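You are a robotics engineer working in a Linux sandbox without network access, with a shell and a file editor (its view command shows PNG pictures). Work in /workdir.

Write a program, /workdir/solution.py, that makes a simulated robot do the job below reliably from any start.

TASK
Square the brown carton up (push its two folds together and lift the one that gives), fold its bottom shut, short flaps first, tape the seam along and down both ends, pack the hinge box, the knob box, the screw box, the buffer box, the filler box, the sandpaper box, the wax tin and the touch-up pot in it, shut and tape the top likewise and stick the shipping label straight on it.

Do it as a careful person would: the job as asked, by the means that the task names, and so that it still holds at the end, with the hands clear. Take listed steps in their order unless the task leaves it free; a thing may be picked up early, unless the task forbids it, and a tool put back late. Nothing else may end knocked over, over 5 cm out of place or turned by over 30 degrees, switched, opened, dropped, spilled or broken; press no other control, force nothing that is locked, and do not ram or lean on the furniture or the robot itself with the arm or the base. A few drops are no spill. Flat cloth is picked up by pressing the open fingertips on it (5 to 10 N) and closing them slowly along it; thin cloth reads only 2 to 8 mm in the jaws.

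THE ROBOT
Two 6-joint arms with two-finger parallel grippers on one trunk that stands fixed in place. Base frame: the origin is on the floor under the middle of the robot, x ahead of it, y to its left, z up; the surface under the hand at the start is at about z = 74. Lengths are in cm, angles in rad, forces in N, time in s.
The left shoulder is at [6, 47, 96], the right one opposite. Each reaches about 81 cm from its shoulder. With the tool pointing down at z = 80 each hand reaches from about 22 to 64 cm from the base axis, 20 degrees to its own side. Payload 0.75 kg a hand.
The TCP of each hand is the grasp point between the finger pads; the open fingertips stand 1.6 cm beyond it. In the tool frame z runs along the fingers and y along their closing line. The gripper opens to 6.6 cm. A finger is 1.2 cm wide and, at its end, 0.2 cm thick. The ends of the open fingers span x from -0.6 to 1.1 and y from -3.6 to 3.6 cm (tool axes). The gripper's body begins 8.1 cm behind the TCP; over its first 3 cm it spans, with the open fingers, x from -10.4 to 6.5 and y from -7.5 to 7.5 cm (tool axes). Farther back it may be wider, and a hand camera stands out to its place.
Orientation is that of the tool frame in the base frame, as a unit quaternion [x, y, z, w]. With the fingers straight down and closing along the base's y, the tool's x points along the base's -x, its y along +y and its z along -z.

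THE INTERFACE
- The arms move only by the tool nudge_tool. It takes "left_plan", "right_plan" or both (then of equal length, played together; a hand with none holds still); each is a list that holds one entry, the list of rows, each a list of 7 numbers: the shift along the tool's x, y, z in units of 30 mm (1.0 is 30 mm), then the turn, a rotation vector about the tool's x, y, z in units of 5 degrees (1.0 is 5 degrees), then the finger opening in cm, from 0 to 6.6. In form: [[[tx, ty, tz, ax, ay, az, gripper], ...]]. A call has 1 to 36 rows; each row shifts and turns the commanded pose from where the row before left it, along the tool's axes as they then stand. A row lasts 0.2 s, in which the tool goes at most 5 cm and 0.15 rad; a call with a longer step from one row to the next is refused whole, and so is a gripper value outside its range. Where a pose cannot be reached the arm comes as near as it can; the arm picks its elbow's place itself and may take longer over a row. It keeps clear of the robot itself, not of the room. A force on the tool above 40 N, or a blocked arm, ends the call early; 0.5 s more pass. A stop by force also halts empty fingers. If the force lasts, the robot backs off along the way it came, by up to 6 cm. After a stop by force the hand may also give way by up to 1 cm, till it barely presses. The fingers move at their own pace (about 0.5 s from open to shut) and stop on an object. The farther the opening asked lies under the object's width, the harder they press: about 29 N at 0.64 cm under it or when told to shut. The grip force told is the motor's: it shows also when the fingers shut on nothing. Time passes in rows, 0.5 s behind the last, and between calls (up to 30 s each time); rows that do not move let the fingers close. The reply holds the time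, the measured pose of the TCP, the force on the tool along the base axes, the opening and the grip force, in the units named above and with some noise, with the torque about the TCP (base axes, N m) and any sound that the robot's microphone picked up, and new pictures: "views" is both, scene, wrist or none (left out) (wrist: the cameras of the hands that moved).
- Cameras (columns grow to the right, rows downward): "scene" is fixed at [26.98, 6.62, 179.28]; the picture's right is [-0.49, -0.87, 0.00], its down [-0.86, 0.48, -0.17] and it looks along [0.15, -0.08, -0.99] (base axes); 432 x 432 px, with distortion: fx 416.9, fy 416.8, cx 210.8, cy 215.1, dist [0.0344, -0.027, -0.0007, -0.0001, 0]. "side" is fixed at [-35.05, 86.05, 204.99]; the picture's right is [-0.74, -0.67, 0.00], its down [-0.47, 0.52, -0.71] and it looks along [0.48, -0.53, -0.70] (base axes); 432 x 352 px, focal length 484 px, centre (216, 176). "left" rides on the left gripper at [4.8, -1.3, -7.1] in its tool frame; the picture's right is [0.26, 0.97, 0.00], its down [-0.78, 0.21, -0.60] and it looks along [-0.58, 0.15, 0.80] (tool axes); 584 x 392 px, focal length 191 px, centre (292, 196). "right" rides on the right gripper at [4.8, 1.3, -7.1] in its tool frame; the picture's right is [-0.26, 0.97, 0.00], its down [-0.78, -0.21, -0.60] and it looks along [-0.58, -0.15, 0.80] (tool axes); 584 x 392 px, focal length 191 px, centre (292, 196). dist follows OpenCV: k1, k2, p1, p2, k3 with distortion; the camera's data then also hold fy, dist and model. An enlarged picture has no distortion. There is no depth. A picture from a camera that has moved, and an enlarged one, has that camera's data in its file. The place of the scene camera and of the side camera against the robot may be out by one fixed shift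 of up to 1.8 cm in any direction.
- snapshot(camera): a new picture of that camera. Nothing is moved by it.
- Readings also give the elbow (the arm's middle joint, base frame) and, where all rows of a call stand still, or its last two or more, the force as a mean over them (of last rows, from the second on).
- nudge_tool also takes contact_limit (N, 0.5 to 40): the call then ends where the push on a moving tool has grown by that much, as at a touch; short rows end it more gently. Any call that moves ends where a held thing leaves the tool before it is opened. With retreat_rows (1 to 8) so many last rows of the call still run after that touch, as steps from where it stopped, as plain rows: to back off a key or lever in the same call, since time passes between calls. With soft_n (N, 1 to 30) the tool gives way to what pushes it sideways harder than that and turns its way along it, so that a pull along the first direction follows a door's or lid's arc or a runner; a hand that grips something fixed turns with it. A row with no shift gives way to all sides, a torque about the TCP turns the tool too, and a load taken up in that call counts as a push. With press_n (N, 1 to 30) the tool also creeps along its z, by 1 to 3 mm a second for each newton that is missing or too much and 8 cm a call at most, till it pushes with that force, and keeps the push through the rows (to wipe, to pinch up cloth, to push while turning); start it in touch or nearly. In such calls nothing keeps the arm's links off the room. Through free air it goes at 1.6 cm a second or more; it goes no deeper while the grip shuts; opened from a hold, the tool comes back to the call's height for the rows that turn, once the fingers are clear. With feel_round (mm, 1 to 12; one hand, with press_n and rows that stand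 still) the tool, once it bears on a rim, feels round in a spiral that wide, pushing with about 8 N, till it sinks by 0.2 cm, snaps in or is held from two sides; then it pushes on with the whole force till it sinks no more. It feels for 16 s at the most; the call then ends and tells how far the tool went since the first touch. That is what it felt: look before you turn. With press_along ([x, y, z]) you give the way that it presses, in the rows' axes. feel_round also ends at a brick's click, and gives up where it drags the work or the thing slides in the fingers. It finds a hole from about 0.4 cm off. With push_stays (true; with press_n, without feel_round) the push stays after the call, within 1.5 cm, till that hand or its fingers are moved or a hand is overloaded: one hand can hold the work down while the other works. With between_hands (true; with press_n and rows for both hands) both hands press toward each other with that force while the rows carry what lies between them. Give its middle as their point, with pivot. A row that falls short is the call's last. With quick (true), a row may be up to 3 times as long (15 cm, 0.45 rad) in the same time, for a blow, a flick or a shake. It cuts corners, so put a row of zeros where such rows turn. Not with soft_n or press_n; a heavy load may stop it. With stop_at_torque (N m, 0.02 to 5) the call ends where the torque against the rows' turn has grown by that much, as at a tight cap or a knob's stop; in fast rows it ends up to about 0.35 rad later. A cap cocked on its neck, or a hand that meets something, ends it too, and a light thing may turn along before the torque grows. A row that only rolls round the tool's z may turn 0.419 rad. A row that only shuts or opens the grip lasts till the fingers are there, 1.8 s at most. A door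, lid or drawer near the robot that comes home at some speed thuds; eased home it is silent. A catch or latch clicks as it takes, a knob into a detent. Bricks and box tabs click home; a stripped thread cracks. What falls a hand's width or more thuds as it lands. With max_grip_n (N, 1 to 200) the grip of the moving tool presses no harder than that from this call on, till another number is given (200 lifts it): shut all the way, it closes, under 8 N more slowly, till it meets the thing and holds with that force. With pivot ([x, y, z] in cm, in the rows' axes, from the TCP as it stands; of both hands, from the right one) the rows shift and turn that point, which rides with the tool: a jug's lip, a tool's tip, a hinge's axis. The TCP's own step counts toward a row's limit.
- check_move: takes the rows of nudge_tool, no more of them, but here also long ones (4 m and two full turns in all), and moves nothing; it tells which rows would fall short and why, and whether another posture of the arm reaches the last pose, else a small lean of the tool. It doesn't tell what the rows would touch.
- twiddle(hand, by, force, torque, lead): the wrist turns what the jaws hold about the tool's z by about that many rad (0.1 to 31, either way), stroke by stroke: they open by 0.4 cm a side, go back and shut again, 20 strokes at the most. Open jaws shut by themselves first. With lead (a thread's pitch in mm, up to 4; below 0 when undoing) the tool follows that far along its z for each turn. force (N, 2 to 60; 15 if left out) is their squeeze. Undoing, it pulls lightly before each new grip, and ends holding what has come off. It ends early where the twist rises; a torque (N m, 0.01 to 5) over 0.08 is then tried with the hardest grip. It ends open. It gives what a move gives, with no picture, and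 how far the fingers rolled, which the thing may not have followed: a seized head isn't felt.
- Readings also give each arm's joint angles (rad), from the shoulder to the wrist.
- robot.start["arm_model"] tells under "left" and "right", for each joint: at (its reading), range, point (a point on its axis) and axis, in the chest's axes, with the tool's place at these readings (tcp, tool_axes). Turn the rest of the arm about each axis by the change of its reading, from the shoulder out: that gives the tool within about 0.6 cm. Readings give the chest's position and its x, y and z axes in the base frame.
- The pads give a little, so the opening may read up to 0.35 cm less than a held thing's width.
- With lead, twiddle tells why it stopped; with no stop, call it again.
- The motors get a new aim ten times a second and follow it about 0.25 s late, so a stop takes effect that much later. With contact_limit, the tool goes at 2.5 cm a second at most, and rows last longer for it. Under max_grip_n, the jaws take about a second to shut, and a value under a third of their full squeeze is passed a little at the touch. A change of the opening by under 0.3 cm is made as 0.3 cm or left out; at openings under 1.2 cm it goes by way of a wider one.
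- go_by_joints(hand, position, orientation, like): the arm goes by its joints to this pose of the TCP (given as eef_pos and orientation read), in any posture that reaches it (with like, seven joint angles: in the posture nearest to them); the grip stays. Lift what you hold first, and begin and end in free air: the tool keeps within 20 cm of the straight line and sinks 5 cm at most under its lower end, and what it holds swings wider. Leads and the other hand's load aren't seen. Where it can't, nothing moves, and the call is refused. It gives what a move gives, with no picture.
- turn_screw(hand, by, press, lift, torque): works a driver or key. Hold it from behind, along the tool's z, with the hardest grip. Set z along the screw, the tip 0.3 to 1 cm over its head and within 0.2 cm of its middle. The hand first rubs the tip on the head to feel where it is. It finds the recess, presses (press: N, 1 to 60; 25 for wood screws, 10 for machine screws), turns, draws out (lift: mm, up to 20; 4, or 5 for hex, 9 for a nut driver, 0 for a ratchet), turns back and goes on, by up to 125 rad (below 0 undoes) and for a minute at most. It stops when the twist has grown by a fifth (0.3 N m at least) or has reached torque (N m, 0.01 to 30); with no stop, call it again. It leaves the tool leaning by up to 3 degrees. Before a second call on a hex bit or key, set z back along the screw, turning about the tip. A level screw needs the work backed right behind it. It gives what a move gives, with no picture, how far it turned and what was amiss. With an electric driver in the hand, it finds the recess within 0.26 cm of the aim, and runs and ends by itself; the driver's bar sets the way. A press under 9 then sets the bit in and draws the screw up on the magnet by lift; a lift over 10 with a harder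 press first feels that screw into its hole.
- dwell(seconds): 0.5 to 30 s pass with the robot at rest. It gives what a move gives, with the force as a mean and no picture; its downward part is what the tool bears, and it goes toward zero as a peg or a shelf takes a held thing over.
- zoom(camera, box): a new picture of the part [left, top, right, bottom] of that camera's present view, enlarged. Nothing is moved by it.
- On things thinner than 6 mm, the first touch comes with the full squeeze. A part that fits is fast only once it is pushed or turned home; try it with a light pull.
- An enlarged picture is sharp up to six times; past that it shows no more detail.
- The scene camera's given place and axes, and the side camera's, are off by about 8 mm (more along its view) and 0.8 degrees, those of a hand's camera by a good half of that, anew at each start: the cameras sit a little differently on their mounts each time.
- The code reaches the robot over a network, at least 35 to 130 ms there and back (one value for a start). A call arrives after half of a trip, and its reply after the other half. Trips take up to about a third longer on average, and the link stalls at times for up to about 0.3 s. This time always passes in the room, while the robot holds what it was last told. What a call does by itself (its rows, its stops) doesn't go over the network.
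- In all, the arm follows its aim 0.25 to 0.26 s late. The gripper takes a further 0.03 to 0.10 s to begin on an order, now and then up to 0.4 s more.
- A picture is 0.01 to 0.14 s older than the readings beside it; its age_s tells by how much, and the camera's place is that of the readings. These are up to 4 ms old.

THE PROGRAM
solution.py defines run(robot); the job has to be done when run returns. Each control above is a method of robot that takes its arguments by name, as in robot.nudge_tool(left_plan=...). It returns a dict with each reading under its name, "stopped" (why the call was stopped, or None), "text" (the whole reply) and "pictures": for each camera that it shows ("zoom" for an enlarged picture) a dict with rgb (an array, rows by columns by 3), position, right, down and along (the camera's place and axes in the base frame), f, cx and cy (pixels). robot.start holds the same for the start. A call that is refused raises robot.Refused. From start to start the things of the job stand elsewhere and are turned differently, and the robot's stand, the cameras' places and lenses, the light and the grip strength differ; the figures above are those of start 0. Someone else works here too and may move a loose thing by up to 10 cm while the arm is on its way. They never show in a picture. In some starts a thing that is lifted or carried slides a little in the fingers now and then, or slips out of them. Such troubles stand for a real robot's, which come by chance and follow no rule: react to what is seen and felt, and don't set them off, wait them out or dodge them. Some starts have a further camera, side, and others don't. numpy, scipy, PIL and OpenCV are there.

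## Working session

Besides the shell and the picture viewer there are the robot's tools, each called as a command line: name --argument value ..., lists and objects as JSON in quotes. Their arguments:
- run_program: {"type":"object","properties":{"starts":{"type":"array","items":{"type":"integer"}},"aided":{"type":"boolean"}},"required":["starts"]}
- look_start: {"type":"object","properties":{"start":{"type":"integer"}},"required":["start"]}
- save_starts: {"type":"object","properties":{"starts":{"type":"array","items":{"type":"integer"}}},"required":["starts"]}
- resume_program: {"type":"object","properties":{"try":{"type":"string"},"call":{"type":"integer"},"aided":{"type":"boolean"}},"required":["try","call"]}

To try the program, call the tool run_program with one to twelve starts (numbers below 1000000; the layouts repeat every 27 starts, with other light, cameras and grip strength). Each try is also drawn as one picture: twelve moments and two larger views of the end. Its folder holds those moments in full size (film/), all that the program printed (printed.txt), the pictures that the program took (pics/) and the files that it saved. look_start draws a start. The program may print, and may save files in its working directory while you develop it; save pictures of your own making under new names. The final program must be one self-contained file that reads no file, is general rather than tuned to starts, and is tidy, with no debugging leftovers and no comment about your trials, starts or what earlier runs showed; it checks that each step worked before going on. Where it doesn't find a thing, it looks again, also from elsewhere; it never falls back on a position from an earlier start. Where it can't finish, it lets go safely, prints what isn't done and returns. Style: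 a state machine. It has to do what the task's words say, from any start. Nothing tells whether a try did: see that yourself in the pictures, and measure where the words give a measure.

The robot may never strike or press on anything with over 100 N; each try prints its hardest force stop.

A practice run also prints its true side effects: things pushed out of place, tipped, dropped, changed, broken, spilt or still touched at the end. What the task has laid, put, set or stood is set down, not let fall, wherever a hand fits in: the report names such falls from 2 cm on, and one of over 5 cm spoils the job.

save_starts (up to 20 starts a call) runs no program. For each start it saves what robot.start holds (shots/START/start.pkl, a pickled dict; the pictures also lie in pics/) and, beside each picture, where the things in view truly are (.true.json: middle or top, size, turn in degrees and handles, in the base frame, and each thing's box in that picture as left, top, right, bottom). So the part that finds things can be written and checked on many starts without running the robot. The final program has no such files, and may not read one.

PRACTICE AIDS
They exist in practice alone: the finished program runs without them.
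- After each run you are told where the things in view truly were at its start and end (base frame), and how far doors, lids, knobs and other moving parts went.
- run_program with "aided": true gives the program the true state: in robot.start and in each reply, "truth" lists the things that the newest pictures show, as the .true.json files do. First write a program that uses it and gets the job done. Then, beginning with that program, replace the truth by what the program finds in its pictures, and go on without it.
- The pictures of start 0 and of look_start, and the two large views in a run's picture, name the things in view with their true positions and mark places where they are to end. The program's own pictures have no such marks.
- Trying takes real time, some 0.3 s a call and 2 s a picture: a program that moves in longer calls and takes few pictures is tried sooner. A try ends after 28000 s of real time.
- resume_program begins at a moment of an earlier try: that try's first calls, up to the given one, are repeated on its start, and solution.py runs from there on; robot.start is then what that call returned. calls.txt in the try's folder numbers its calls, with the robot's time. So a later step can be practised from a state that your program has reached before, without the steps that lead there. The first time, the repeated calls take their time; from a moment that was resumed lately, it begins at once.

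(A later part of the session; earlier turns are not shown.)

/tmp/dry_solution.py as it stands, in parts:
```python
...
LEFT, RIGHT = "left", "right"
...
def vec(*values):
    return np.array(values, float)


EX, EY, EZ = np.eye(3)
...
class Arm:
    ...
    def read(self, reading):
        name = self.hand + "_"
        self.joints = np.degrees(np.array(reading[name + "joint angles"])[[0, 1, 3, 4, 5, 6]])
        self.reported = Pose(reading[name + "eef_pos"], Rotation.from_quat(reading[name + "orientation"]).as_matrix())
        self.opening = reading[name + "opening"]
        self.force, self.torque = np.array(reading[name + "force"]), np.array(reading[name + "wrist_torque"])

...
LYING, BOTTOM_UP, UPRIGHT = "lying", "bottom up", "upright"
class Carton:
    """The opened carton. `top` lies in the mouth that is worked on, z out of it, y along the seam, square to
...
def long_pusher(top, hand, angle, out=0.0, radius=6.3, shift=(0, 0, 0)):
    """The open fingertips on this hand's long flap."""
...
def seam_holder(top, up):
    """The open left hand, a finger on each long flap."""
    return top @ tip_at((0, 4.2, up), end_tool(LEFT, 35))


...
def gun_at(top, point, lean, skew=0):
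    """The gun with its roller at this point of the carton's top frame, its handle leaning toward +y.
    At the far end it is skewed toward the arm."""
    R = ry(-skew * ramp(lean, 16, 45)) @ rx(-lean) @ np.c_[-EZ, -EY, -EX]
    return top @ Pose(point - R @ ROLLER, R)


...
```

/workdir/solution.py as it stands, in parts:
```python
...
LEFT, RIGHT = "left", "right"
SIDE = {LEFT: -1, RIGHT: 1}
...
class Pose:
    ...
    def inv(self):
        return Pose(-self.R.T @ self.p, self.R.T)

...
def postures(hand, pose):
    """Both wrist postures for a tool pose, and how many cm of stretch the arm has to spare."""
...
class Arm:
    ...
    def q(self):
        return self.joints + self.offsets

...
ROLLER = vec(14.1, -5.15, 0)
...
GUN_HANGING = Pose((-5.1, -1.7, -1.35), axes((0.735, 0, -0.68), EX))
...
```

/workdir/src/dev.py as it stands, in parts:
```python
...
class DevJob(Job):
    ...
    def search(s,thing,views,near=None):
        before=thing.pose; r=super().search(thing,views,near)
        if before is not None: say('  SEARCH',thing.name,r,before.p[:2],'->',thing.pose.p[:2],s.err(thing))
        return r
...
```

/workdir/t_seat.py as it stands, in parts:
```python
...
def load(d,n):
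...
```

```bash
cd /workdir; sed -n 296,345p src/e_job.py; sed -n 549,645p src/e_job.py; grep -n "def \|^[A-Z_]* *=" src/d_plan.py | head -70
```

```text
class Job(Worker):
    """The state machine: each state is a method that does one step, checks it and names the next state."""

    def __init__(self, robot):
        super().__init__(robot)
        self.work = self.packing = self.gun_home = self.taken = self.label_style = None
        self.filled, self.moved, self.lost, self.passes, self.balked = set(), set(), [], Counter(), Counter()
        self.undone = list(STEPS)

    def step(self, name):
        return name.format("top" if self.carton.stance == UPRIGHT else "bottom")

    def tick(self, name):
        self.undone = [step for step in self.undone if step != self.step(name)]

    def untick(self, name):
        self.undone = [step for step in STEPS if step in self.undone or step == self.step(name)]

    def survey(self):
        """Calibrates the arms by their cameras and finds everything on the bench."""
        views = []
        for rise, aside in ((0, 0), (4, 10), (8, -10)):
            for poses in SURVEY:
                goals = {hand: postures(hand, Pose(pose.p + rise * EZ, rz(aside * SIDE[hand]) @ pose.R))[0][0]
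                         for hand, pose in zip(SIDE, poses)}
                self.motion.swing(**goals, views="wrist")
                views += [View(arm, self.motion.reply["pictures"][hand]) for hand, arm in self.arms.items()]
            calibration = Calibration(views)
            missing = [thing.name for thing in self.on_bench if not self.search(thing, views)]
            if calibration.agreeing > 300 and not missing:
                calibration.lower(np.median([seeming_rise(views, item) for item in self.items.values()]))
                missing = [thing.name for thing in self.on_bench if not self.follow(thing, views)]
                if not missing:
                    break
        else:
            raise Trouble("the cameras do not show " + (", ".join(missing) or "enough"))
        self.clutter = Clutter(views, self.on_bench)
        self.fixed.append(self.clutter)
        self.choose_workplace()
        return "clear"

    def choose_workplace(self):
        """The carton is taped and packed where both arms reach best, as far as the bench's edge allows."""
        edge = 35 - self.clutter.margin(np.array([(35, -6, TABLE)]))[0]
        ahead = np.clip(edge - 23.5, 0, 3)
        self.work, self.packing = on_table(max(35.8, 35.3 + ahead), -9, 56), on_table(33 + ahead / 6, -5 + ahead / 3, 8)
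        self.gun_home = self.gun.pose

    def clear(self):
        """Sets aside the goods that are in the way and slides the flat carton to where there is room to square it."""
    def likely_cartons(self):
        """How the carton may lie or stand, given what is done."""
        last = self.carton
        if "taping the bottom" in self.undone and last.stance == LYING:
            return [last.sheared(shear) for shear in (last.shear, 10, 45, 80)]
        if "turning the carton over" in self.undone and "taping the bottom" not in self.undone:
            return [last]
        standing = [last, *(last.folded(short, short, long, long) for short, long in ((0, 0), (88, 0), (88, 50), (88, 88)))]
        if "shutting the bottom" in self.undone:
            return standing + [Carton(LYING, *last.values[:2], yaw) for yaw in (0, 45)]
        return standing

    def assess(self):
        """Looks how the carton lies or stands and picks the step that comes next."""
        self.measure_carton(*self.likely_cartons())
        carton, angle = self.carton, 90 - self.carton.shear
        if carton.stance == LYING:
            if angle > 76:
                self.tick("squaring the carton")
                return "stand"
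            if angle > 13:
                return "square"
            self.blank.pose, self.carton = carton.foot @ Pose((0, 2 * WIDE * cosd(angle), 0)), None
            self.on_bench.append(self.blank)
            return "clear"
        if carton.stance == BOTTOM_UP and "taping the bottom" not in self.undone:
            return "turn_over"
        if carton.stance == UPRIGHT:
            self.tick("turning the carton over")
            if "packing" in self.undone:
                return "pack"
            if "taping the top" not in self.undone:
                return "take_label" if self.label_style is None else "press_label"
        return self.next_fold()

    def next_fold(self):
        flaps, (cm, degrees) = self.carton.flaps, self.carton.foot.gap(self.work @ Pose(R=rz(-2.5)))
        if max(flaps[2:]) < 25 and (min(flaps[:2]) < 45 or cm > 2.5 or degrees > 5):
            return "fold_short"
        if min(flaps[2:]) < 33:
            return "fold_long"
        self.tick("shutting the {}")
        return "fetch_gun"

    def stand(self):
        """Stands the carton bottom up."""
        self.make_room()
        self.park(RIGHT)
        plan = plan_standing(self.carton, self.work, self.obstacles(self.carton))[1]
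        near, grasp = plan.approach()
        self.travel(LEFT, near, 4)
        self.motion.settle(LEFT)
        self.go(left=grasp, speed=1.5)
        self.jaws(left=0)
        self.carton = plan.goal
        carry = plan.carry()
        self.push(left=carry[0], speed=1.5)
        self.push(left=carry[1:], speed=2, spin=5)
        self.push(left=[plan.goal.top @ plan.held, plan.goal.top @ plan.pinch + -0.2 * EZ])
        self.jaws(left=3)
        self.push(left=self.arms[LEFT].goal.ahead(-6), speed=2)
        self.measure_carton(Carton(BOTTOM_UP, *plan.goal.values[:3], plan.carton.shear))
        return self.next_fold()

    def fold_short(self):
        """Folds both short flaps far in and, holding by them, moves the carton to where it is taped."""
        carton = self.carton
        for hand in SIDE:
            self.travel(hand, short_pusher(carton, hand, -3, 15), 6.4)
        self.go(**{hand: short_pusher(carton, hand, -2.5, 6) for hand in SIDE})
        self.push(**{hand: [short_pusher(carton, hand, *step, squared=ramp(k, 0, 6) * (hand == RIGHT))
                            for k, step in enumerate(SHORT_ARC)] for hand in SIDE})
        for arm in self.arms.values():
            arm.grip = 4.5
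        self.push(**{hand: short_pusher(carton, hand, 2.6, -4.3, 4.5, hand == RIGHT) for hand in SIDE})
        self.jaws(left=0, right=0)
        stance, first = carton.stance, carton.top
        self.carton = goal = Carton(stance, *self.work.p[:2], heading(self.work.R[:, 0]), 0, 85, 85, 0, 0)
        lift = 0.8 * EZ * (stance == BOTTOM_UP)
        tops = [first.toward(goal.top, part) + lift * (part < 1) for part in np.linspace(0.1, 1, 10)]
        self.push(**{hand: [top @ first.inv() @ arm.goal for top in tops] for hand, arm in self.arms.items()}, spin=3)
        self.robot.dwell(seconds=15 if stance == UPRIGHT else 4)
        self.jaws(left=5, right=5)
        self.push(**{hand: [arm.goal + 4 * EZ, arm.goal + goal.top.R @ vec(0, -3 * SIDE[hand], 15)]
                     for hand, arm in self.arms.items()}, speed=2)
        self.measure_carton(goal, goal.folded(20, 85, 0, 0), goal.folded(85, 20, 0, 0))
        return self.next_fold()

    def fold_long(self):
        """Creases both long flaps over the short ones."""
        top = self.carton.top
        first = dict(zip((RIGHT, LEFT), np.clip(self.carton.flaps[2:], -15, 40)))
        for hand in SIDE:
            self.travel(hand, long_pusher(top, hand, first[hand], 3, shift=(0, -9 * SIDE[hand], 5)), 6.4)
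        self.go(**{hand: long_pusher(top, hand, first[hand], 1.5) for hand in SIDE})
        self.push(**{hand: [long_pusher(top, hand, angle) for angle in np.linspace(first[hand], 95, 8)] for hand in SIDE}, speed=1.2)
        self.robot.dwell(seconds=10)
5:BENCH_TOP = Block("bench", Pose((70, 0, TABLE - 4)), (48, 100, 4))
6:STAND = Block("robot's stand", Pose((0, 0, 70)), (15.5, 70, 13.5))
7:MAST = Block("robot's mast", Pose((-24, 0, 110)), (9, 8, 50))
8:SLEEVE = 3.2 * np.vstack([np.eye(3), -np.eye(3)])
9:PLENTY = 4.0
12:def clearance(points, obstacles):
22:def arm_points(hand, q, opening, load=None):
28:def arm_blocks(arm):
35:def ease(q):
40:def soft(share):
45:def rate(hand, poses, opening=0, obstacles=(), posture=0, enough=1.5):
58:def best_of(options, merit):
63:def joint_line(*stops):
70:def raised(hand, q, height):
79:def route(arm, goal, obstacles):
83:    def room(q):
86:    def shortfall(path):
92:    def detours():
121:def stance(x, y, z, head, pitch, roll=0):
125:SURVEY = [(stance(31, 15, 103, -30, -5), stance(31, -15, 103, 30, -5)),
133:PARKED = {hand: stance(28, -33 * side, 110, 50 * side, 0) for hand, side in SIDE.items()}
137:def vantage(arm, target, eyes, obstacles):
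139:    def pose(eye, roll):
143:    def merit(eye, roll):
151:def eyes_above(hand, target, distance):
166:    def __init__(self, blank, start, shift, x=0.0):
172:    def frame(self, angle):
175:    def carton(self, angle, reached=0):
179:    def press(self, angle):
184:    def stop(self, angle, out=None):
194:    def lead(self, angle, out=None):
209:    def angles(self, last, step):
212:    def stop_way(self):
216:    def lead_way(self):
220:    def sweep(self):
224:    def room(self):
230:    def choose_styles(self, obstacles):
231:        def left(*style):
235:        def right(*style):
246:def plan_squaring(blank, start, obstacles, goods=(), slide=False):
249:    def place(pull, push, shift):
264:def plan_sliding(blank, goal, obstacles):
266:    def way(hand, roll, pitch):
275:def end_tool(hand, tilt):
285:    def __init__(self, carton, goal, swing, lift, early):
290:    def approach(self):
294:    def tops(self):
299:    def carry(self):
302:    def merit(self, obstacles):
308:def plan_standing(carton, work, obstacles):
309:    def plan(swing, lift, early, yaw):
319:SHORT_ARC = [(6 * sind(a) - 0.3 * cosd(a), 6 * cosd(a) + 0.2 * sind(a)) for a in range(0, 61, 10)] + \
323:def short_pusher(carton, hand, inward, up, gap=6.4, squared=0.0):
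330:def long_pusher(top, hand, angle, out=0.0, radius=6.3, shift=(0, 0, 0)):
339:def seam_holder(top, up):
344:GUN_GRIP = Pose((-4.1, -1.7, GUN_HIGH - 0.55), DOWN @ rz(180))
348:RETRIES = ((0, 0.4), (0.9, 0.4), (-0.9, 0.4))
349:NEAR_END = Stretch(vec(-0.1, -13.9, -3.5), vec(-0.2, -13.9, -0.5), -EY, 2.1, None, (-20, -20), 2, RETRIES)
350:SEAM = Stretch(vec(0, -12.3, 1.1), vec(0.4, 10.4, 1.15), EZ, 0.9, 0.2, (-12, -12, -5, 16), 14, RETRIES)
351:FAR_END = Stretch(vec(0.6, 13.5, 0.4), vec(0.6, 13.5, -3.6), EY, 1.9, 1.05, (66, 66), 16, RETRIES[:1])
354:def gun_at(top, point, lean, skew=0):
361:def plan_skew(top, hanging):
362:    def merit(skew):
369:def plan_gun_grip(gun, home, obstacles):
371:    def grip(twist, pitch):
374:    def merit(twist, pitch):
384:def squeezers(bottom, out, aslant=0.0, steep=0.0):
395:def needed_room(work, packing):
410:SLOTS = [*(Slot(x, end, LONG_FLATS + SHORT_FLATS, None) for x, end in ((-3.5, 1), (3.5, -1), (3.5, 1), (-3.5, -1))),
416:def item_grip(item, pitch, yaw=0.0, lean=0.0):
```

```bash
cd /workdir; cat > an100.py <<'EOF'
import sys, json, glob, numpy as np, re
import solution as S
from solution import *
np.set_printoptions(precision=1, suppress=True, linewidth=200)
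def toolpose(js, hand):
    d=json.load(open(js)); Rc=np.c_[d['right'],d['down'],d['along']]
    s=SIDE[hand]
    Rt=np.c_[[-0.26*s,0.97,0],[-0.78,-0.21*s,-0.6],[-0.58,-0.15*s,0.8]]
    u,_,vt=np.linalg.svd(Rt); Rt=u@vt
    cam=Pose(d['position'],Rc); return cam@Pose((4.8,1.3*s,-7.1),Rt).inv()
if __name__=='__main__':
    run,a,b=sys.argv[1],int(sys.argv[2]),int(sys.argv[3])
    for js in sorted(glob.glob(f'runs/100_start{run}/pics/*_right.json')):
        n=int(js.split('/')[-1][:3])
        if a<=n<=b:
            p=toolpose(js,RIGHT); q,sp=postures(RIGHT,p)
            print(n,p.p,q[0],round(sp,1),'roller',p@GUN_HANGING.inv()@ROLLER)
EOF
python an100.py 1006 160 272; echo; ls runs/100_start1000/pics | grep png | tr '\n' ' ' | cut -c1-1500
```

```text
163 [ 48.1 -12.9 121.7] [ 36.9  13.8  52.1   5.9  70.2 -22.3] 3.8 roller [ 47.5 -13.9 102.1]
181 [ 50.9 -40.6  90.1] [   9.2   21.2   91.8   -2.8   63.3 -170.7] 14.3 roller [ 65.9 -44.2  78.1]
189 [ 33.  -14.2 114.3] [52.9 -0.6 77.7 -5.  80.7 -2.4] 9.9 roller [ 26.9 -19.7  96.6]
191 [ 20.2 -13.  108.1] [ 89.5 -13.4 113.5 -49.3  66.6  45.3] 22.5 roller [ 23.5 -18.   89.5]
193 [ 51.3 -40.1  90.2] [   9.8   21.5   91.2   -2.9   62.9 -158.4] 14.1 roller [ 65.5 -46.5  78.4]
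202 [ 45.9 -12.9 121.6] [ 41.1   9.   59.3  -1.6  67.  -14.2] 5.2 roller [ 45.6 -14.  102.1]
209 [ 54.7 -20.5 106.1] [ 18.7  19.6  72.2  32.3  62.  -37. ] 8.3 roller [ 47.4 -18.   88.2]
211 [ 54.2 -20.1 106.1] [ 19.4  18.7  73.7  32.4  60.9 -37.3] 8.8 roller [ 47.  -17.6  88.1]
213 [ 54.3 -20.  107.2] [ 19.4  18.8  71.6  32.2  62.4 -36.3] 8.2 roller [ 47.2 -17.4  89.2]
215 [ 54.3 -20.1 108.2] [ 19.4  18.8  69.5  31.4  64.1 -34.6] 7.7 roller [ 47.2 -17.4  90.2]
217 [ 54.4 -20.  109.4] [ 19.6  19.4  66.2  30.4  66.5 -33. ] 6.8 roller [ 47.3 -17.4  91.4]
221 [ 52.9 -18.7 112.4] [ 23.7  15.6  65.9  22.8  65.  -29.4] 6.8 roller [ 47.6 -17.4  93.6]
224 [ 51.8 -17.6 112.8] [ 25.4  14.4  67.1  22.5  64.2 -26.6] 7.0 roller [ 46.3 -15.9  94.1]
226 [ 51.2 -17.3 112.7] [ 26.3  13.8  67.8  21.6  64.5 -26.1] 7.2 roller [ 45.6 -15.9  94.1]
228 [ 50.5 -16.6 112.7] [ 27.5  13.   69.1  21.2  63.3 -25.2] 7.6 roller [ 44.9 -15.1  94. ]
230 [ 49.8 -15.9 112.7] [ 28.7  12.4  70.   20.6  62.5 -24.1] 7.8 roller [ 44.3 -14.4  94. ]
232 [ 49.2 -15.1 112.8] [ 30.   11.9  70.7  19.8  61.9 -22.9] 7.9 roller [ 43.7 -13.6  94.1]
234 [ 48.3 -14.5 112.8] [ 31.4  11.   71.9  19.   61.  -21.6] 8.3 roller [ 42.8 -13.   94. ]
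236 [ 47.5 -13.9 112.7] [ 32.7  10.2  73.   18.1  60.4 -20.2] 8.6 roller [ 42.  -12.4  94. ]
238 [ 46.7 -13.  112.8] [ 34.3   9.   75.   17.6  57.8 -19. ] 9.1 roller [ 41.5 -11.2  94.1]
240 [ 45.6 -12.3 113. ] [ 36.4   8.   76.1  15.4  57.  -16.9] 9.4 roller [ 40.6 -10.6  94.1]
245 [ 44.7 -11.5 113.2] [ 38.5   7.7  75.8  12.5  57.2 -14.6] 9.4 roller [ 40.  -10.2  94.3]
247 [ 43.5 -10.5 113.3] [ 40.9   7.3  76.   10.1  57.3 -11.9] 9.4 roller [38.9 -9.5 94.3]
249 [ 42.5  -9.6 113.5] [43.1  7.  76.1  7.8 57.  -9.7] 9.4 roller [38.1 -8.8 94.4]
251 [ 41.6  -8.6 113.6] [45.5  6.9 76.   5.3 56.5 -7.2] 9.4 roller [37.5 -7.8 94.5]
253 [ 40.6  -7.6 113.7] [47.7  7.2 75.4  3.  56.9 -4.8] 9.2 roller [36.7 -7.1 94.6]
255 [ 39.7  -6.8 113.9] [50.   6.4 76.5  0.1 55.3 -2.2] 9.6 roller [36.3 -6.3 94.7]
257 [ 38.2  -5.6 114.2] [53.8  6.5 75.9 -5.1 55.9  1.9] 9.4 roller [35.4 -5.5 94.9]
259 [ 36.6  -4.2 114.5] [ 57.9   6.8  75.5 -10.8  55.9   6.2] 9.3 roller [34.7 -4.5 95. ]
261 [ 35.   -2.9 114.7] [ 61.6   7.4  74.6 -16.   56.9  10. ] 9.0 roller [34.  -3.7 95.2]
263 [ 33.3  -1.4 114.8] [ 65.8   8.5  73.5 -21.5  58.   13.9] 8.7 roller [33.2 -2.6 95.3]
265 [ 31.8  -0.1 114.9] [ 69.4   9.5  72.8 -26.4  58.7  17. ] 8.5 roller [32.5 -1.7 95.4]
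267 [ 30.2   1.2 114.9] [ 73.   10.7  72.  -31.9  59.5  20.9] 8.3 roller [32.  -0.5 95.5]
269 [ 28.6   2.6 114.9] [ 76.6  12.5  70.5 -36.6  61.   23.5] 7.9 roller [31.3  0.5 95.7]
271 [ 27.4   3.7 114.8] [ 78.9  14.9  67.4 -38.7  63.8  24.1] 7.1 roller [30.6  1.2 95.7]

000_left.png 000_right.png 000_scene.png 000_side.png 001_left.png 001_right.png 002_left.png 002_right.png 003_left.png 003_right.png 005_left.png 005_right.png 006_left.png 006_right.png 007_left.png 007_right.png 009_left.png 009_right.png 010_left.png 010_right.png 018_right.png 023_left.png 024_right.png 052_left.png 054_left.png 056_right.png 059_right.png 074_left.png 077_left.png 079_right.png 081_right.png 097_left.png 099_left.png 101_right.png 103_right.png 113_left.png 115_left.png 117_right.png 120_right.png 123_right.png 133_right.png 140_right.png 142_right.png 144_right.png 146_right.png 150_right.png 153_right.png 155_right.png 157_right.png 159_right.png 161_right.png 163_right.png 165_right.png 167_right.png 169_right.png 174_right.png 176_right.png 178_right.png 180_right.png 182_right.png 184_right.png 186_right.png 188_right.png 191_right.png 193_right.png 195_right.png 197_right.png 199_right.png 201_right.png 205_right.png 208_right.png 210_right.png 212_right.png 214_right.png 230_right.png 232_left.png 234_left.png 236_right.png 238_right.png 260_left.png 263_left.png 265_right.png 267_right.png 270_left.png 282_left.png 285_left.png 300_left.png 304_left.png 315_left.png 318_left.png 331_left.png 333_left.png 347_left.png 350_left.png 363_left.png 367_left.png 378_left.png 381_left.png 395_left.png 397_left.png 399_left.png 401_right.png 403_right.png 416_left.png 418_left.png 420_right.png 422_right.png 431_left.png 433_left.png 435_right.png 437_r
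```

```bash
cd /workdir; cat mk.sh; ls src; cat src/f_*.py | head -70; grep -n "tape" runs/099_start128/log.txt | head -5; awk '/: tape|state tape|== tape/{f=1} f{print; n++} n>22{exit}' runs/099_start128/log.txt | cut -c1-260
```

```text
#!/bin/bash
cat src/[a-e]_*.py src/dev.py "$@" > solution.py; python3 -m py_compile solution.py
a_base.py
b_shapes.py
c_vision.py
d_plan.py
dev.py
e_job.py
kin.py
x0.py
11:  SEE tape gun True m0.83 moved 0.1 err [0.2 0.5] 2
172:  SEE tape gun True m0.94 moved 0.3 err [0.1 0.8] 2
181:STATE tape 159 t 345
182:160 353 tape:2297 r [46.1 -12.9 119.4] e[0.1 -0.2 -0.8] F[-3 -3 -6] g2.2 G24 T[0.24 -0.08 0.04]
184:162 357 tape:2300 l [32.5 -5.9 102.5] e[0.1 0. -0.1] F[-3 8 -3] g6.6cat: 'src/f_*.py': No such file or directory
```

```bash
cd /workdir; cat src/dev.py | head -60; sed -n 181,200p runs/099_start128/log.txt | cut -c1-200; cat > an_f.py <<'EOF'
import re,glob,numpy as np
for run in sorted(glob.glob('runs/09[6-9]_*')):
    try: L=open(run+'/log.txt').read().split('\n')
    except: continue
    st=None; out=[]; cur=None
    for l in L:
        if l.startswith('STATE'):
            st=l.split()[1]
            if st=='tape': cur=[]; out.append(cur)
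        elif st=='tape':
            m=re.search(r' r \[([^\]]*)\] e\[[^\]]*\] F\[([^\]]*)\]',l)
            if m: cur.append((np.linalg.norm([float(x) for x in m.group(2).split()]),m.group(1),m.group(2)))
    print(run[5:],' | '.join(' '.join(f'{c[0]:.0f}' for c in o[:4])+f' max {max(c[0] for c in o):.0f}@{int(np.argmax([c[0] for c in o]))}/{len(o)}' for o in out if o))
EOF
python an_f.py
```

```text
# ---- development helpers
import pickle, time, os, sys, types, traceback
_mod=types.ModuleType('devmod'); sys.modules['devmod']=_mod
for _k,_v in list(globals().items()):
    if isinstance(_v,type) and _v.__module__==__name__: _v.__module__='devmod'; setattr(_mod,_k,_v)
np.set_printoptions(precision=2,suppress=True,linewidth=250)
DRY=os.environ.get('DRY')
LOG=open('log.txt','w',buffering=1)
def say(*a): print(re.sub(r'\[ +','[',re.sub(r'(?<=\S) +',' ',' '.join(map(str,a)))),file=LOG)
NAMES={'flat carton':'brown carton','tape gun':'red tape gun'}
class Rec:
    def __init__(s,robot):
        s.r=robot; s.start=robot.start; s.Refused=robot.Refused; s.n=0; s.truth={}; s.see(robot.start); s.clock=0
    def see(s,r):
        s.clock=r.get('clock',getattr(s,'clock',0))
        for t in r.get('truth') or []: s.truth[t['name']]=dict(t,n=s.n)
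    def __getattr__(s,name):
        if name.startswith('__'): raise AttributeError
        f=getattr(s.r,name)
        def g(**k):
            r=f(**k); s.n+=1; s.see(r); return r
        return g
def logged(name,show):
    f=globals()[name]
    def g(*a,**k):
        t=time.time(); r=f(*a,**k); say('  PLAN',name,show(r,*a),'%.1fs'%(time.time()-t)); return r
    globals()[name]=g
logged('plan_squaring',lambda r,*a:'%.2f slide %s shift %s x %s stop %s lead %s'%(r[0],(a[0].inv()@r[1].blank).p[:2],r[1].shift,r[1].x,r[1].stop_style,r[1].lead_style))
logged('plan_standing',lambda r,*a:'%.2f lift %s early %s yaw %s swing %.0f'%(r[0],r[1].lift,r[1].early,r[1].goal.values[2],np.degrees(np.arcsin(-r[1].pinch.R[1,2]))))
logged('plan_gun_grip',lambda r,*a:'off %.0f'%r.gap(GUN_GRIP)[1])
logged('plan_pinning',lambda r,*a:'%.2f %s'%(r[0],r[1].R[:,2]))
logged('plan_shoving',lambda r,*a:'%.2f %s %s -> %s'%(r[0],r[1],r[2] and (r[2][1].p.round(),r[2][1].R[:,2].round(2)),r[3] and r[3].values[:3].round()))
logged('plan_label',lambda r,*a:'%.2f %s'%r)
logged('plan_packing',lambda r,i,pk,f,pl,o:'%s %.2f %s %s at %s best pick %.2f'%(i.name,r[0],r[1] and tuple(r[1]),r[2],np.round(pl,1),pk[0][0] if pk else -9))
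logged('pick_options',lambda r,i,*a:'%s %s %d'%(i.name,i.pose.p[:2].round(),len(r)))
logged('plan_setting_aside',lambda r,i,*a:'%s %.2f %s %s -> %s'%(i.name,r[0],r[1] and tuple(r[1]),i.pose.p[:2].round(),r[2] and r[2].p[:2]))
logged('plan_dragging',lambda r,i,*a:'%s %.2f %s tip %s pull %s z %s y %s'%(i.name,r[0],r[1:3],r[3][1].ahead(TIP).p-i.pose.p,r[3][2].p-r[3][1].p,r[3][1].R[:,2],r[3][1].R[:,1]))
_route=route
def route(arm,goal,obstacles):
    t=time.time(); p=_route(arm,goal,obstacles)
    c=[clearance(arm_points(arm.hand,q,arm.grip,arm.load),obstacles) for q in p]; k=int(np.argmin(c))
    if c[k]<.7 or time.time()-t>2:
        P=arm_points(arm.hand,p[k],arm.grip,arm.load); say('  ROUTE',arm.hand,'room %.1f at %d/%d'%(c[k],k,len(p)),min(obstacles,key=lambda o:o.distance(P).min()).name,'%.1fs'%(time.time()-t))
    return p
class DevMotion(Motion):
    job=None
    def trace(s,paths,**o):
        w=[]
        for h,p in paths.items():
            p=np.array(p); sl=[slack(q) for q in p]; k=int(np.argmin(sl))
            if sl[k]<2 or p[:,2].max()>164: w.append('%s slack %.0f at %d/%d q=%s'%(h,sl[k],k,len(p),np.round(p[k])))
            if np.abs(p[:,4]).min()<8 and sys._getframe(1).f_code.co_name=='move': w.append('%s singular %.0f'%(h,np.abs(p[:,4]).min()))
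        if DRY and sys._getframe(1).f_code.co_name=='move':
            n=len(p); low={}; j=s.job; W=j.obstacles(j.carton,j.blank)+[BENCH_TOP] if j.state not in('pack','take_label') else j.obstacles()
            for k in range(0,n):
                pts={h:arm_points(h,paths[h][k] if h in paths else a.q,a.grip,a.load if j.state=='tape' else None) for h,a in s.arms.items()}
                for h in paths:
                    for B in W:
STATE tape 159 t 345
160 353 tape:2297 r [46.1 -12.9 119.4] e[0.1 -0.2 -0.8] F[-3 -3 -6] g2.2 G24 T[0.24 -0.08 0.04]
  GUN m0.90 [-0.25 0.1 5. -0.5 ]
162 357 tape:2300 l [32.5 -5.9 102.5] e[0.1 0. -0.1] F[-3 8 -3] g6.6
163 360 tape:2301 l [32.6 -6.6 93.3] e[0.2 -0.6 2.4] F[-4 -1 22] g6.5
164 364 tape:2302 r [58.1 -21.8 107.5] e[0.1 -0.4 -1. ] F[-14 -3 -10] g2.2 G24 T[0.18 -0.17 -0.06]
165 365 lay:1879 r [57.1 -21. 103.8] e[0.2 -0.3 -1.2] F[15 3 -2] g2.2 G24 T[-0.04 0.12 0.1 ]
166 367 lay:1884 r [55.1 -19.6 104.5] e[0.8 -1.1 -1. ] F[16 0 -1] g2.2 G24 T[-0.35 -0.42 0.11] heard: rip
  TAPE N 0 0.0 0.00 RIP 1 . -0.4,-13.9,-3.9,s4 trim [0.5 0.09 0.98] seat [-0.38 -0.1 4. 1.25] m0.93 est [-0.44 -13.54 -3.76]
168 368 lay:1884 r [55.2 -19.5 105.4] e[0.7 -1.1 -1. ] F[16 1 0] g2.2 G24 T[-0.35 -0.37 0.17]
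  TAPE N 1 0.0 0.00 - 1 . -0.2,-13.9,-3.0,s4 trim [0.64 0.09 1.05] seat [-0.25 -0.02 4. 1.75] m0.93 est [-0.45 -13.73 -3.02]
170 370 lay:1884 r [55.3 -19.5 106.5] e[0.7 -1.1 -1.1] F[15 1 0] g2.2 G24 T[-0.38 -0.29 0.15]
  TAPE N 2 0.0 0.00 - 1 . -0.2,-14.0,-1.9,s4 trim [0.71 0.09 1.12] seat [-0.25 -0.05 4. 1.25] m0.93 est [-0.31 -13.57 -1.86]
172 372 lay:1884 r [55.3 -19.5 107.7] e[0.7 -1.2 -1. ] F[17 1 0] g2.2 G24 T[-0.3 -0.39 0.12] heard: rip
  TAPE N 3 0.0 0.00 RIP 2 . -0.1,-14.0,-0.9,s4 trim [0.7 0.09 1.11] seat [-0.19 -0.05 4.12 1.25] m0.93 est [-0.14 -13.62 -0.75]
174 374 climb:1898 r [53.6 -17.5 111.6] e[0.3 -0.3 -1.1] F[14 4 2] g2.2 G24 T[-0.1 0.14 0.07]
175 375 lay:1879 r [53.6 -17.5 111.6] e[0.3 -0.3 -1. ] F[14 3 2] g2.2 G23 T[-0.09 0.15 0.06]
176 376 lay:1884 r [53.1 -17.5 110.5] e[0.1 -0.3 0.1] F[12 3 7] g2.2 G24 T[0.08 0.4 0.1 ] heard: rip
  TAPE S 0 0.0 0.00 RIP 3 . 0.4,-12.1,1.4,s5 trim [0.28 0.11 0.98] seat [-0.12 0.05 4.75 -0.5 ] m0.92 est [0.61 -12.02 1.32]
178 378 lay:1884 r [52.1 -17. 110.4] e[-0.1 -0.2 -0. ] F[11 4 5] g2.2 G23 T[-0.01 0.39 0.14]
096_start200 
096_start201 
096_start202 
096_start203 
096_start204 
096_start205 
096_start206 
096_start207 
097_start298 7 13 11 7 max 13@1/6
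097_start300 6 5 13 11 max 14@4/7
097_start303 15 18 14 8 max 18@1/6
097_start305 13 16 14 12 max 16@1/7
097_start307 10 15 10 8 max 15@1/6
097_start308 14 15 3 7 max 15@5/6
097_start311 9 15 12 12 max 15@1/6
097_start312 13 16 10 8 max 16@1/6
097_start317 12 16 2 14 max 16@1/6
097_start318 7 16 15 11 max 16@6/7
097_start321 13 15 10 9 max 15@1/6
097_start323 14 14 3 12 max 14@0/6
098_start327 10 2 12 8 max 17@67/77 | 11 1 11 8 max 14@46/59 | 9 10 2 8 max 17@60/62 | 13 10 10 7 max 13@0/62 | 13 8 10 10 max 13@0/118 | 8 9 11 10 max 18@43/55
098_start330 15 17 13 13 max 17@54/65 | 10 14 14 13 max 18@26/66
098_start331 14 15 2 9 max 17@26/52 | 7 13 13 13 max 16@94/108 | 14 9 5 9 max 14@0/102 | 4 8 12 12 max 18@17/37
098_start332 
098_start335 12 16 12 8 max 18@53/64 | 12 3 14 15 max 18@30/72
098_start338 8 12 1 13 max 18@50/61 | 11 2 13 13 max 16@42/50
098_start339 12 15 13 8 max 17@66/77 | 11 4 13 8 max 15@52/62
098_start340 14 max 14@0/1
098_start343 11 2 11 12 max 17@55/65 | 11 2 14 10 max 16@51/60
098_start346 6 15 10 11 max 18@59/69 | 7 1 12 13 max 17@40/51
098_start348 7 15 2 9 max 18@38/49 | 10 2 12 8 max 17@72/80 | 11 max 11@0/1 | 11 2 11 9 max 18@42/54
098_start350 15 9 14 8 max 20@58/67 | 15 14 13 12 max 19@49/57 | 11 2 11 8 max 16@69/77 | 10 2 12 12 max 17@13/57
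099_start128 7 17 15 16 max 18@38/48
099_start148 15 14 12 13 max 20@37/47
099_start165 10 14 13 14 max 16@42/52 | 13 1 13 12 max 16@38/51
099_start170 13 15 12 15 max 19@35/46
099_start305 15 17 13 14 max 20@38/48
099_start317 13 16 14 15 max 19@39/47
099_start327 10 11 13 14 max 16@37/46
099_start331 12 17 15 15 max 19@36/47
099_start332 14 17 13 15 max 17@11/14 | 14 14 13 13 max 18@36/48
099_start340 14 17 12 14 max 21@35/47
099_start348 7 14 14 15 max 17@37/47
099_start350 14 16 13 14 max 17@35/48
```

```bash
cd /workdir; cat > an101.py <<'EOF'
from an100 import *
for x,y,yaw in ((35.8,-9,56),(37,-9,56),(38.3,-9,56),(38.3,-11,56),(38.3,-12,56),(39.9,-11.7,50),(38.3,-9,62),(38.3,-7,56)):
  for stance in (BOTTOM_UP,UPRIGHT):
    top=Carton(stance,x,y,yaw,0,90,90,90,90).top
    out=[]
    for pt,lean in (((0,-9,9),5),((0,-16.5,0),-20),((0,-15.1,-3.5),-20),((0,-14.8,-.5),-18),((0,-14.5,3.3),-10),((0,-12.3,2.3),-12),((0.2,11.5,2.8),22),((0.4,14.8,2.5),50),((0.6,13.5,0.4),66),((0.6,13.5,-3.6),66)):
        p=gun_at(top,vec(*pt)+0.4*EZ,lean)@GUN_HANGING
        q,sp=postures(RIGHT,p); out.append('%.0f'%q[0][2])
    l=[postures(LEFT,p)[0][0][2] for p in (seam_holder(top,10),seam_holder(top,-1.8),long_pusher(top,LEFT,90,3,3),long_pusher(top,LEFT,90,-2.8,3))]
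    print(x,y,yaw,stance,' '.join(out),'| left',np.round(l))
EOF
python an101.py; ls runs/100_start1015/pics | grep png | tr '\n' ' ' | cut -c1-2600; echo; python an100.py 1015 150 300
```

```text
35.8 -9 56 bottom up 59 50 62 59 57 63 74 57 57 62 | left [61. 77. 61. 67.]
35.8 -9 56 upright 81 67 75 74 75 79 90 70 64 66 | left [73. 82. 68. 70.]
37 -9 56 bottom up 56 44 58 54 52 58 74 58 59 63 | left [59. 75. 57. 63.]
37 -9 56 upright 79 62 71 70 72 76 90 71 66 67 | left [72. 80. 65. 67.]
38.3 -9 56 bottom up 52 35 52 47 46 53 73 58 60 64 | left [57. 74. 52. 59.]
38.3 -9 56 upright 76 57 66 65 67 72 89 71 67 68 | left [70. 79. 61. 63.]
38.3 -11 56 bottom up 56 38 54 50 49 56 78 66 68 72 | left [48. 67. 44. 52.]
38.3 -11 56 upright 79 58 67 67 69 74 94 78 74 75 | left [63. 72. 54. 56.]
38.3 -12 56 bottom up 58 39 54 51 50 57 81 70 72 75 | left [42. 63. 39. 48.]
38.3 -12 56 upright 80 59 68 67 70 75 96 81 78 79 | left [59. 68. 50. 53.]
39.9 -11.7 50 bottom up 58 48 61 57 55 61 72 54 55 59 | left [46. 65. 11. 16.]
39.9 -11.7 50 upright 80 66 74 72 74 78 88 68 62 63 | left [62. 71. 25. 30.]
38.3 -9 62 bottom up 46 11 31 23 26 40 80 73 76 79 | left [52. 70. 62. 67.]
38.3 -9 62 upright 72 39 52 51 57 62 95 84 81 83 | left [66. 75. 69. 71.]
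38.3 -7 56 bottom up 47 31 49 45 42 50 67 49 50 55 | left [65. 80. 58. 64.]
38.3 -7 56 upright 73 55 64 63 65 70 84 64 58 59 | left [77. 85. 66. 68.]
000_left.png 000_right.png 000_scene.png 000_side.png 001_left.png 001_right.png 002_left.png 002_right.png 004_left.png 004_right.png 005_left.png 005_right.png 006_left.png 006_right.png 008_left.png 008_right.png 009_left.png 009_right.png 011_left.png 011_right.png 015_left.png 026_left.png 029_left.png 042_left.png 049_right.png 054_left.png 055_right.png 081_left.png 084_left.png 086_right.png 088_right.png 104_left.png 106_left.png 108_right.png 111_right.png 126_left.png 128_left.png 130_right.png 132_right.png 142_left.png 144_left.png 146_right.png 148_right.png 151_right.png 162_right.png 169_right.png 171_right.png 173_right.png 175_right.png 179_right.png 184_right.png 186_right.png 190_right.png 194_right.png 198_right.png 203_right.png 207_right.png 211_right.png 216_right.png 220_right.png 222_right.png 226_right.png 230_right.png 235_right.png 237_right.png 243_right.png 248_right.png 252_right.png 256_right.png 260_right.png 273_right.png 275_right.png 278_left.png 280_left.png 282_right.png 285_right.png 287_right.png 295_right.png 302_right.png 304_right.png 306_right.png 308_right.png 310_right.png 312_right.png 314_right.png 316_right.png 319_right.png 321_right.png 334_right.png 337_left.png 339_left.png 341_right.png 343_right.png 345_right.png 355_right.png 361_right.png 363_right.png 365_right.png 367_right.png 370_right.png 372_right.png 376_right.png 378_right.png 380_right.png 382_right.png 384_right.png 386_right.png 388_right.png 390_right.png 392_right.png 394_right.png 398_right.png 401_right.png 403_right.png 405_right.png 407_right.png 409_right.png 411_right.png 413_right.png 415_right.png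 417_right.png 419_right.png 421_right.png 423_right.png 425_right.png 441_right.png 444_left.png 446_left.png 448_right.png 450_right.png 453_right.png 463_right.png 466_left.png 468_left.png 470_right.png 472_right.png 475_right.png 482_right.png 488_right.png 490_right.png 492_right.png 494_right.png 496_right.png 499_right.png 511_right.png 514_left.png 516_left.png 518_right.png 520_right.png 523_right.png 534_left.png 536_left.png 538_right.png 540_right.png 542_right.png 551_right.png 557_right.png 559_right.png 561_right.png 563_right.png 565_right.png 567_right.png 569_right.png 571_right.png 573_right.png 576_right.png 588_right.png 591_left.png 593_left.png 595_right.png 597_right.png 599_right.png 609_right.png 615_right.png 617_right.png 619_right.png 621_right.png 623_right.png 625_right.png 627_right.png 632_right.png 634_right.png 636_right.png 638_right.png 640_right.png 642_right.png 644_right.png 646_right.png 648_r

151 [ 40.7 -38.2  89.4] [  13.7    8.1  112.9    1.2   59.  -164.8] 22.3 roller [ 54.6 -41.9  76.1]
162 [ 44.8 -14.1 121. ] [ 37.8   7.2  61.6   6.8  69.9 -15.1] 5.7 roller [ 42.  -14.1 101.6]
169 [ 53.9 -21.4 105.7] [ 16.   20.7  72.   38.3  67.7 -37.1] 8.3 roller [ 44.4 -17.6  89. ]
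171 [ 54.1 -21.3 106.6] [ 15.9  21.3  69.3  37.8  69.5 -35.5] 7.6 roller [ 44.6 -17.6  90. ]
173 [ 54.1 -21.5 107.8] [ 15.7  20.9  67.8  37.5  70.9 -34.2] 7.2 roller [ 44.6 -17.7  91.1]
175 [ 54.2 -21.5 108.8] [ 15.7  21.3  65.1  37.   72.9 -32.7] 6.6 roller [ 44.6 -17.7  92.1]
179 [ 52.5 -20.  111.1] [ 20.2  16.6  66.7  29.6  69.4 -31.3] 7.0 roller [ 45.1 -17.7  93.2]
184 [ 51.6 -19.2 109.4] [ 21.9  15.3  71.7  28.8  65.9 -30.7] 8.2 roller [ 43.9 -17.1  91.5]
186 [ 50.8 -18.7 108.7] [ 23.1  13.4  75.9  28.5  62.2 -31.8] 9.4 roller [ 43.6 -16.7  90.7]
190 [ 49.7 -17.6 108.4] [ 25.1  12.3  78.1  27.9  60.4 -30.9] 10.0 roller [ 42.6 -15.6  90.3]
194 [ 48.7 -16.7 108.8] [ 27.   11.9  77.4  25.8  61.5 -28.2] 9.8 roller [ 41.4 -15.1  90.7]
198 [ 47.8 -16.2 108.2] [ 28.2   9.9  81.9  26.   57.4 -29.4] 11.1 roller [ 41.  -14.6  89.9]
203 [ 48.2 -16.1 108. ] [ 27.8  10.6  81.3  27.1  57.2 -29.8] 11.0 roller [ 41.3 -14.2  89.8]
207 [ 48.7 -15.5 108.1] [ 28.3  12.   79.3  26.4  57.3 -28.7] 10.4 roller [ 41.9 -13.5  89.9]
211 [ 47.5 -16.9 108.3] [ 27.4   8.8  83.   26.8  57.8 -29.8] 11.5 roller [ 40.6 -15.1  90.1]
216 [ 47.1 -15.3 108.8] [ 30.    9.3  81.5  24.3  57.1 -26.8] 11.0 roller [ 40.5 -13.7  90.4]
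220 [ 45.7 -14.2 108.9] [ 30.9   1.7  98.9  42.3  34.9 -43. ] 16.9 roller [42.4 -8.3 90.6]
222 [ 43.9 -13.8 110.8] [ 33.4  -4.  109.1  65.8  22.1 -65. ] 20.7 roller [43.4 -5.  93.3]
226 [ 43.9 -14.6 111. ] [ 32.2  -5.3 112.9  84.4  21.2 -82. ] 22.3 roller [44.1 -4.5 94.3]
230 [ 44.1 -13.9 111.4] [ 33.2  -4.5 113.3  95.9  19.9 -93.2] 22.4 roller [45.  -3.3 95. ]
235 [ 42.9 -15.5 111.3] [ 31.7  -7.8 117.3  97.7  21.9 -95.6] 24.1 roller [43.8 -4.7 95. ]
237 [ 41.6 -13.3 111.6] [  37.2   -7.9  117.5  107.2   16.3 -106.7] 24.2 roller [43.5 -2.9 95.1]
243 [ 40.2 -12.1 111.7] [  40.4   -8.4  119.3  123.6   15.3 -120.7] 25.0 roller [42.1 -1.  95.7]
248 [ 39.3 -11.7 112.4] [ 42.1  -9.9 116.4  89.7  10.9 -88.1] 23.7 roller [40.8 -1.9 95.6]
252 [ 40.3 -12.2 112.1] [ 39.8  -8.6 114.3  77.   14.2 -73.7] 22.9 roller [40.8 -2.4 95.2]
256 [ 41.3 -11.6 111.6] [ 39.4  -6.3 112.8  79.6  14.6 -75.7] 22.3 roller [41.6 -1.7 94.7]
260 [ 40.3 -13.2 111.5] [ 38.   -9.5 116.8  85.4  16.1 -82.1] 23.9 roller [40.7 -3.2 94.7]
273 [ 40.8 -38.4  89.3] [  13.5    8.3  112.8    0.9   59.1 -165. ] 22.2 roller [ 54.7 -42.1  76. ]
275 [ 37.1 -47.1  96.3] [ -25.7  -13.3  135.2   52.6   57.7 -148. ] 32.1 roller [ 42.7 -51.7  78.2]
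282 [ 29.7 -15.6 113.8] [53.3 -5.  82.9 -0.7 82.8  1.4] 11.4 roller [ 21.6 -20.5  96.7]
285 [ 22.4 -25.8 110. ] [ 52.3 -44.3 128.7  -0.1  52.6   0.4] 29.1 roller [ 18.9 -24.6  90.8]
287 [ 45.1 -37.9  89.6] [  12.9   15.   102.4    0.7   62.8 -154.9] 18.2 roller [ 57.9 -44.1  76.3]
295 [ 43.6  -6.4 120.8] [ 45.2  18.6  45.2   5.6  74.9 -13.5] 2.6 roller [ 40.9  -6.8 101.5]
```

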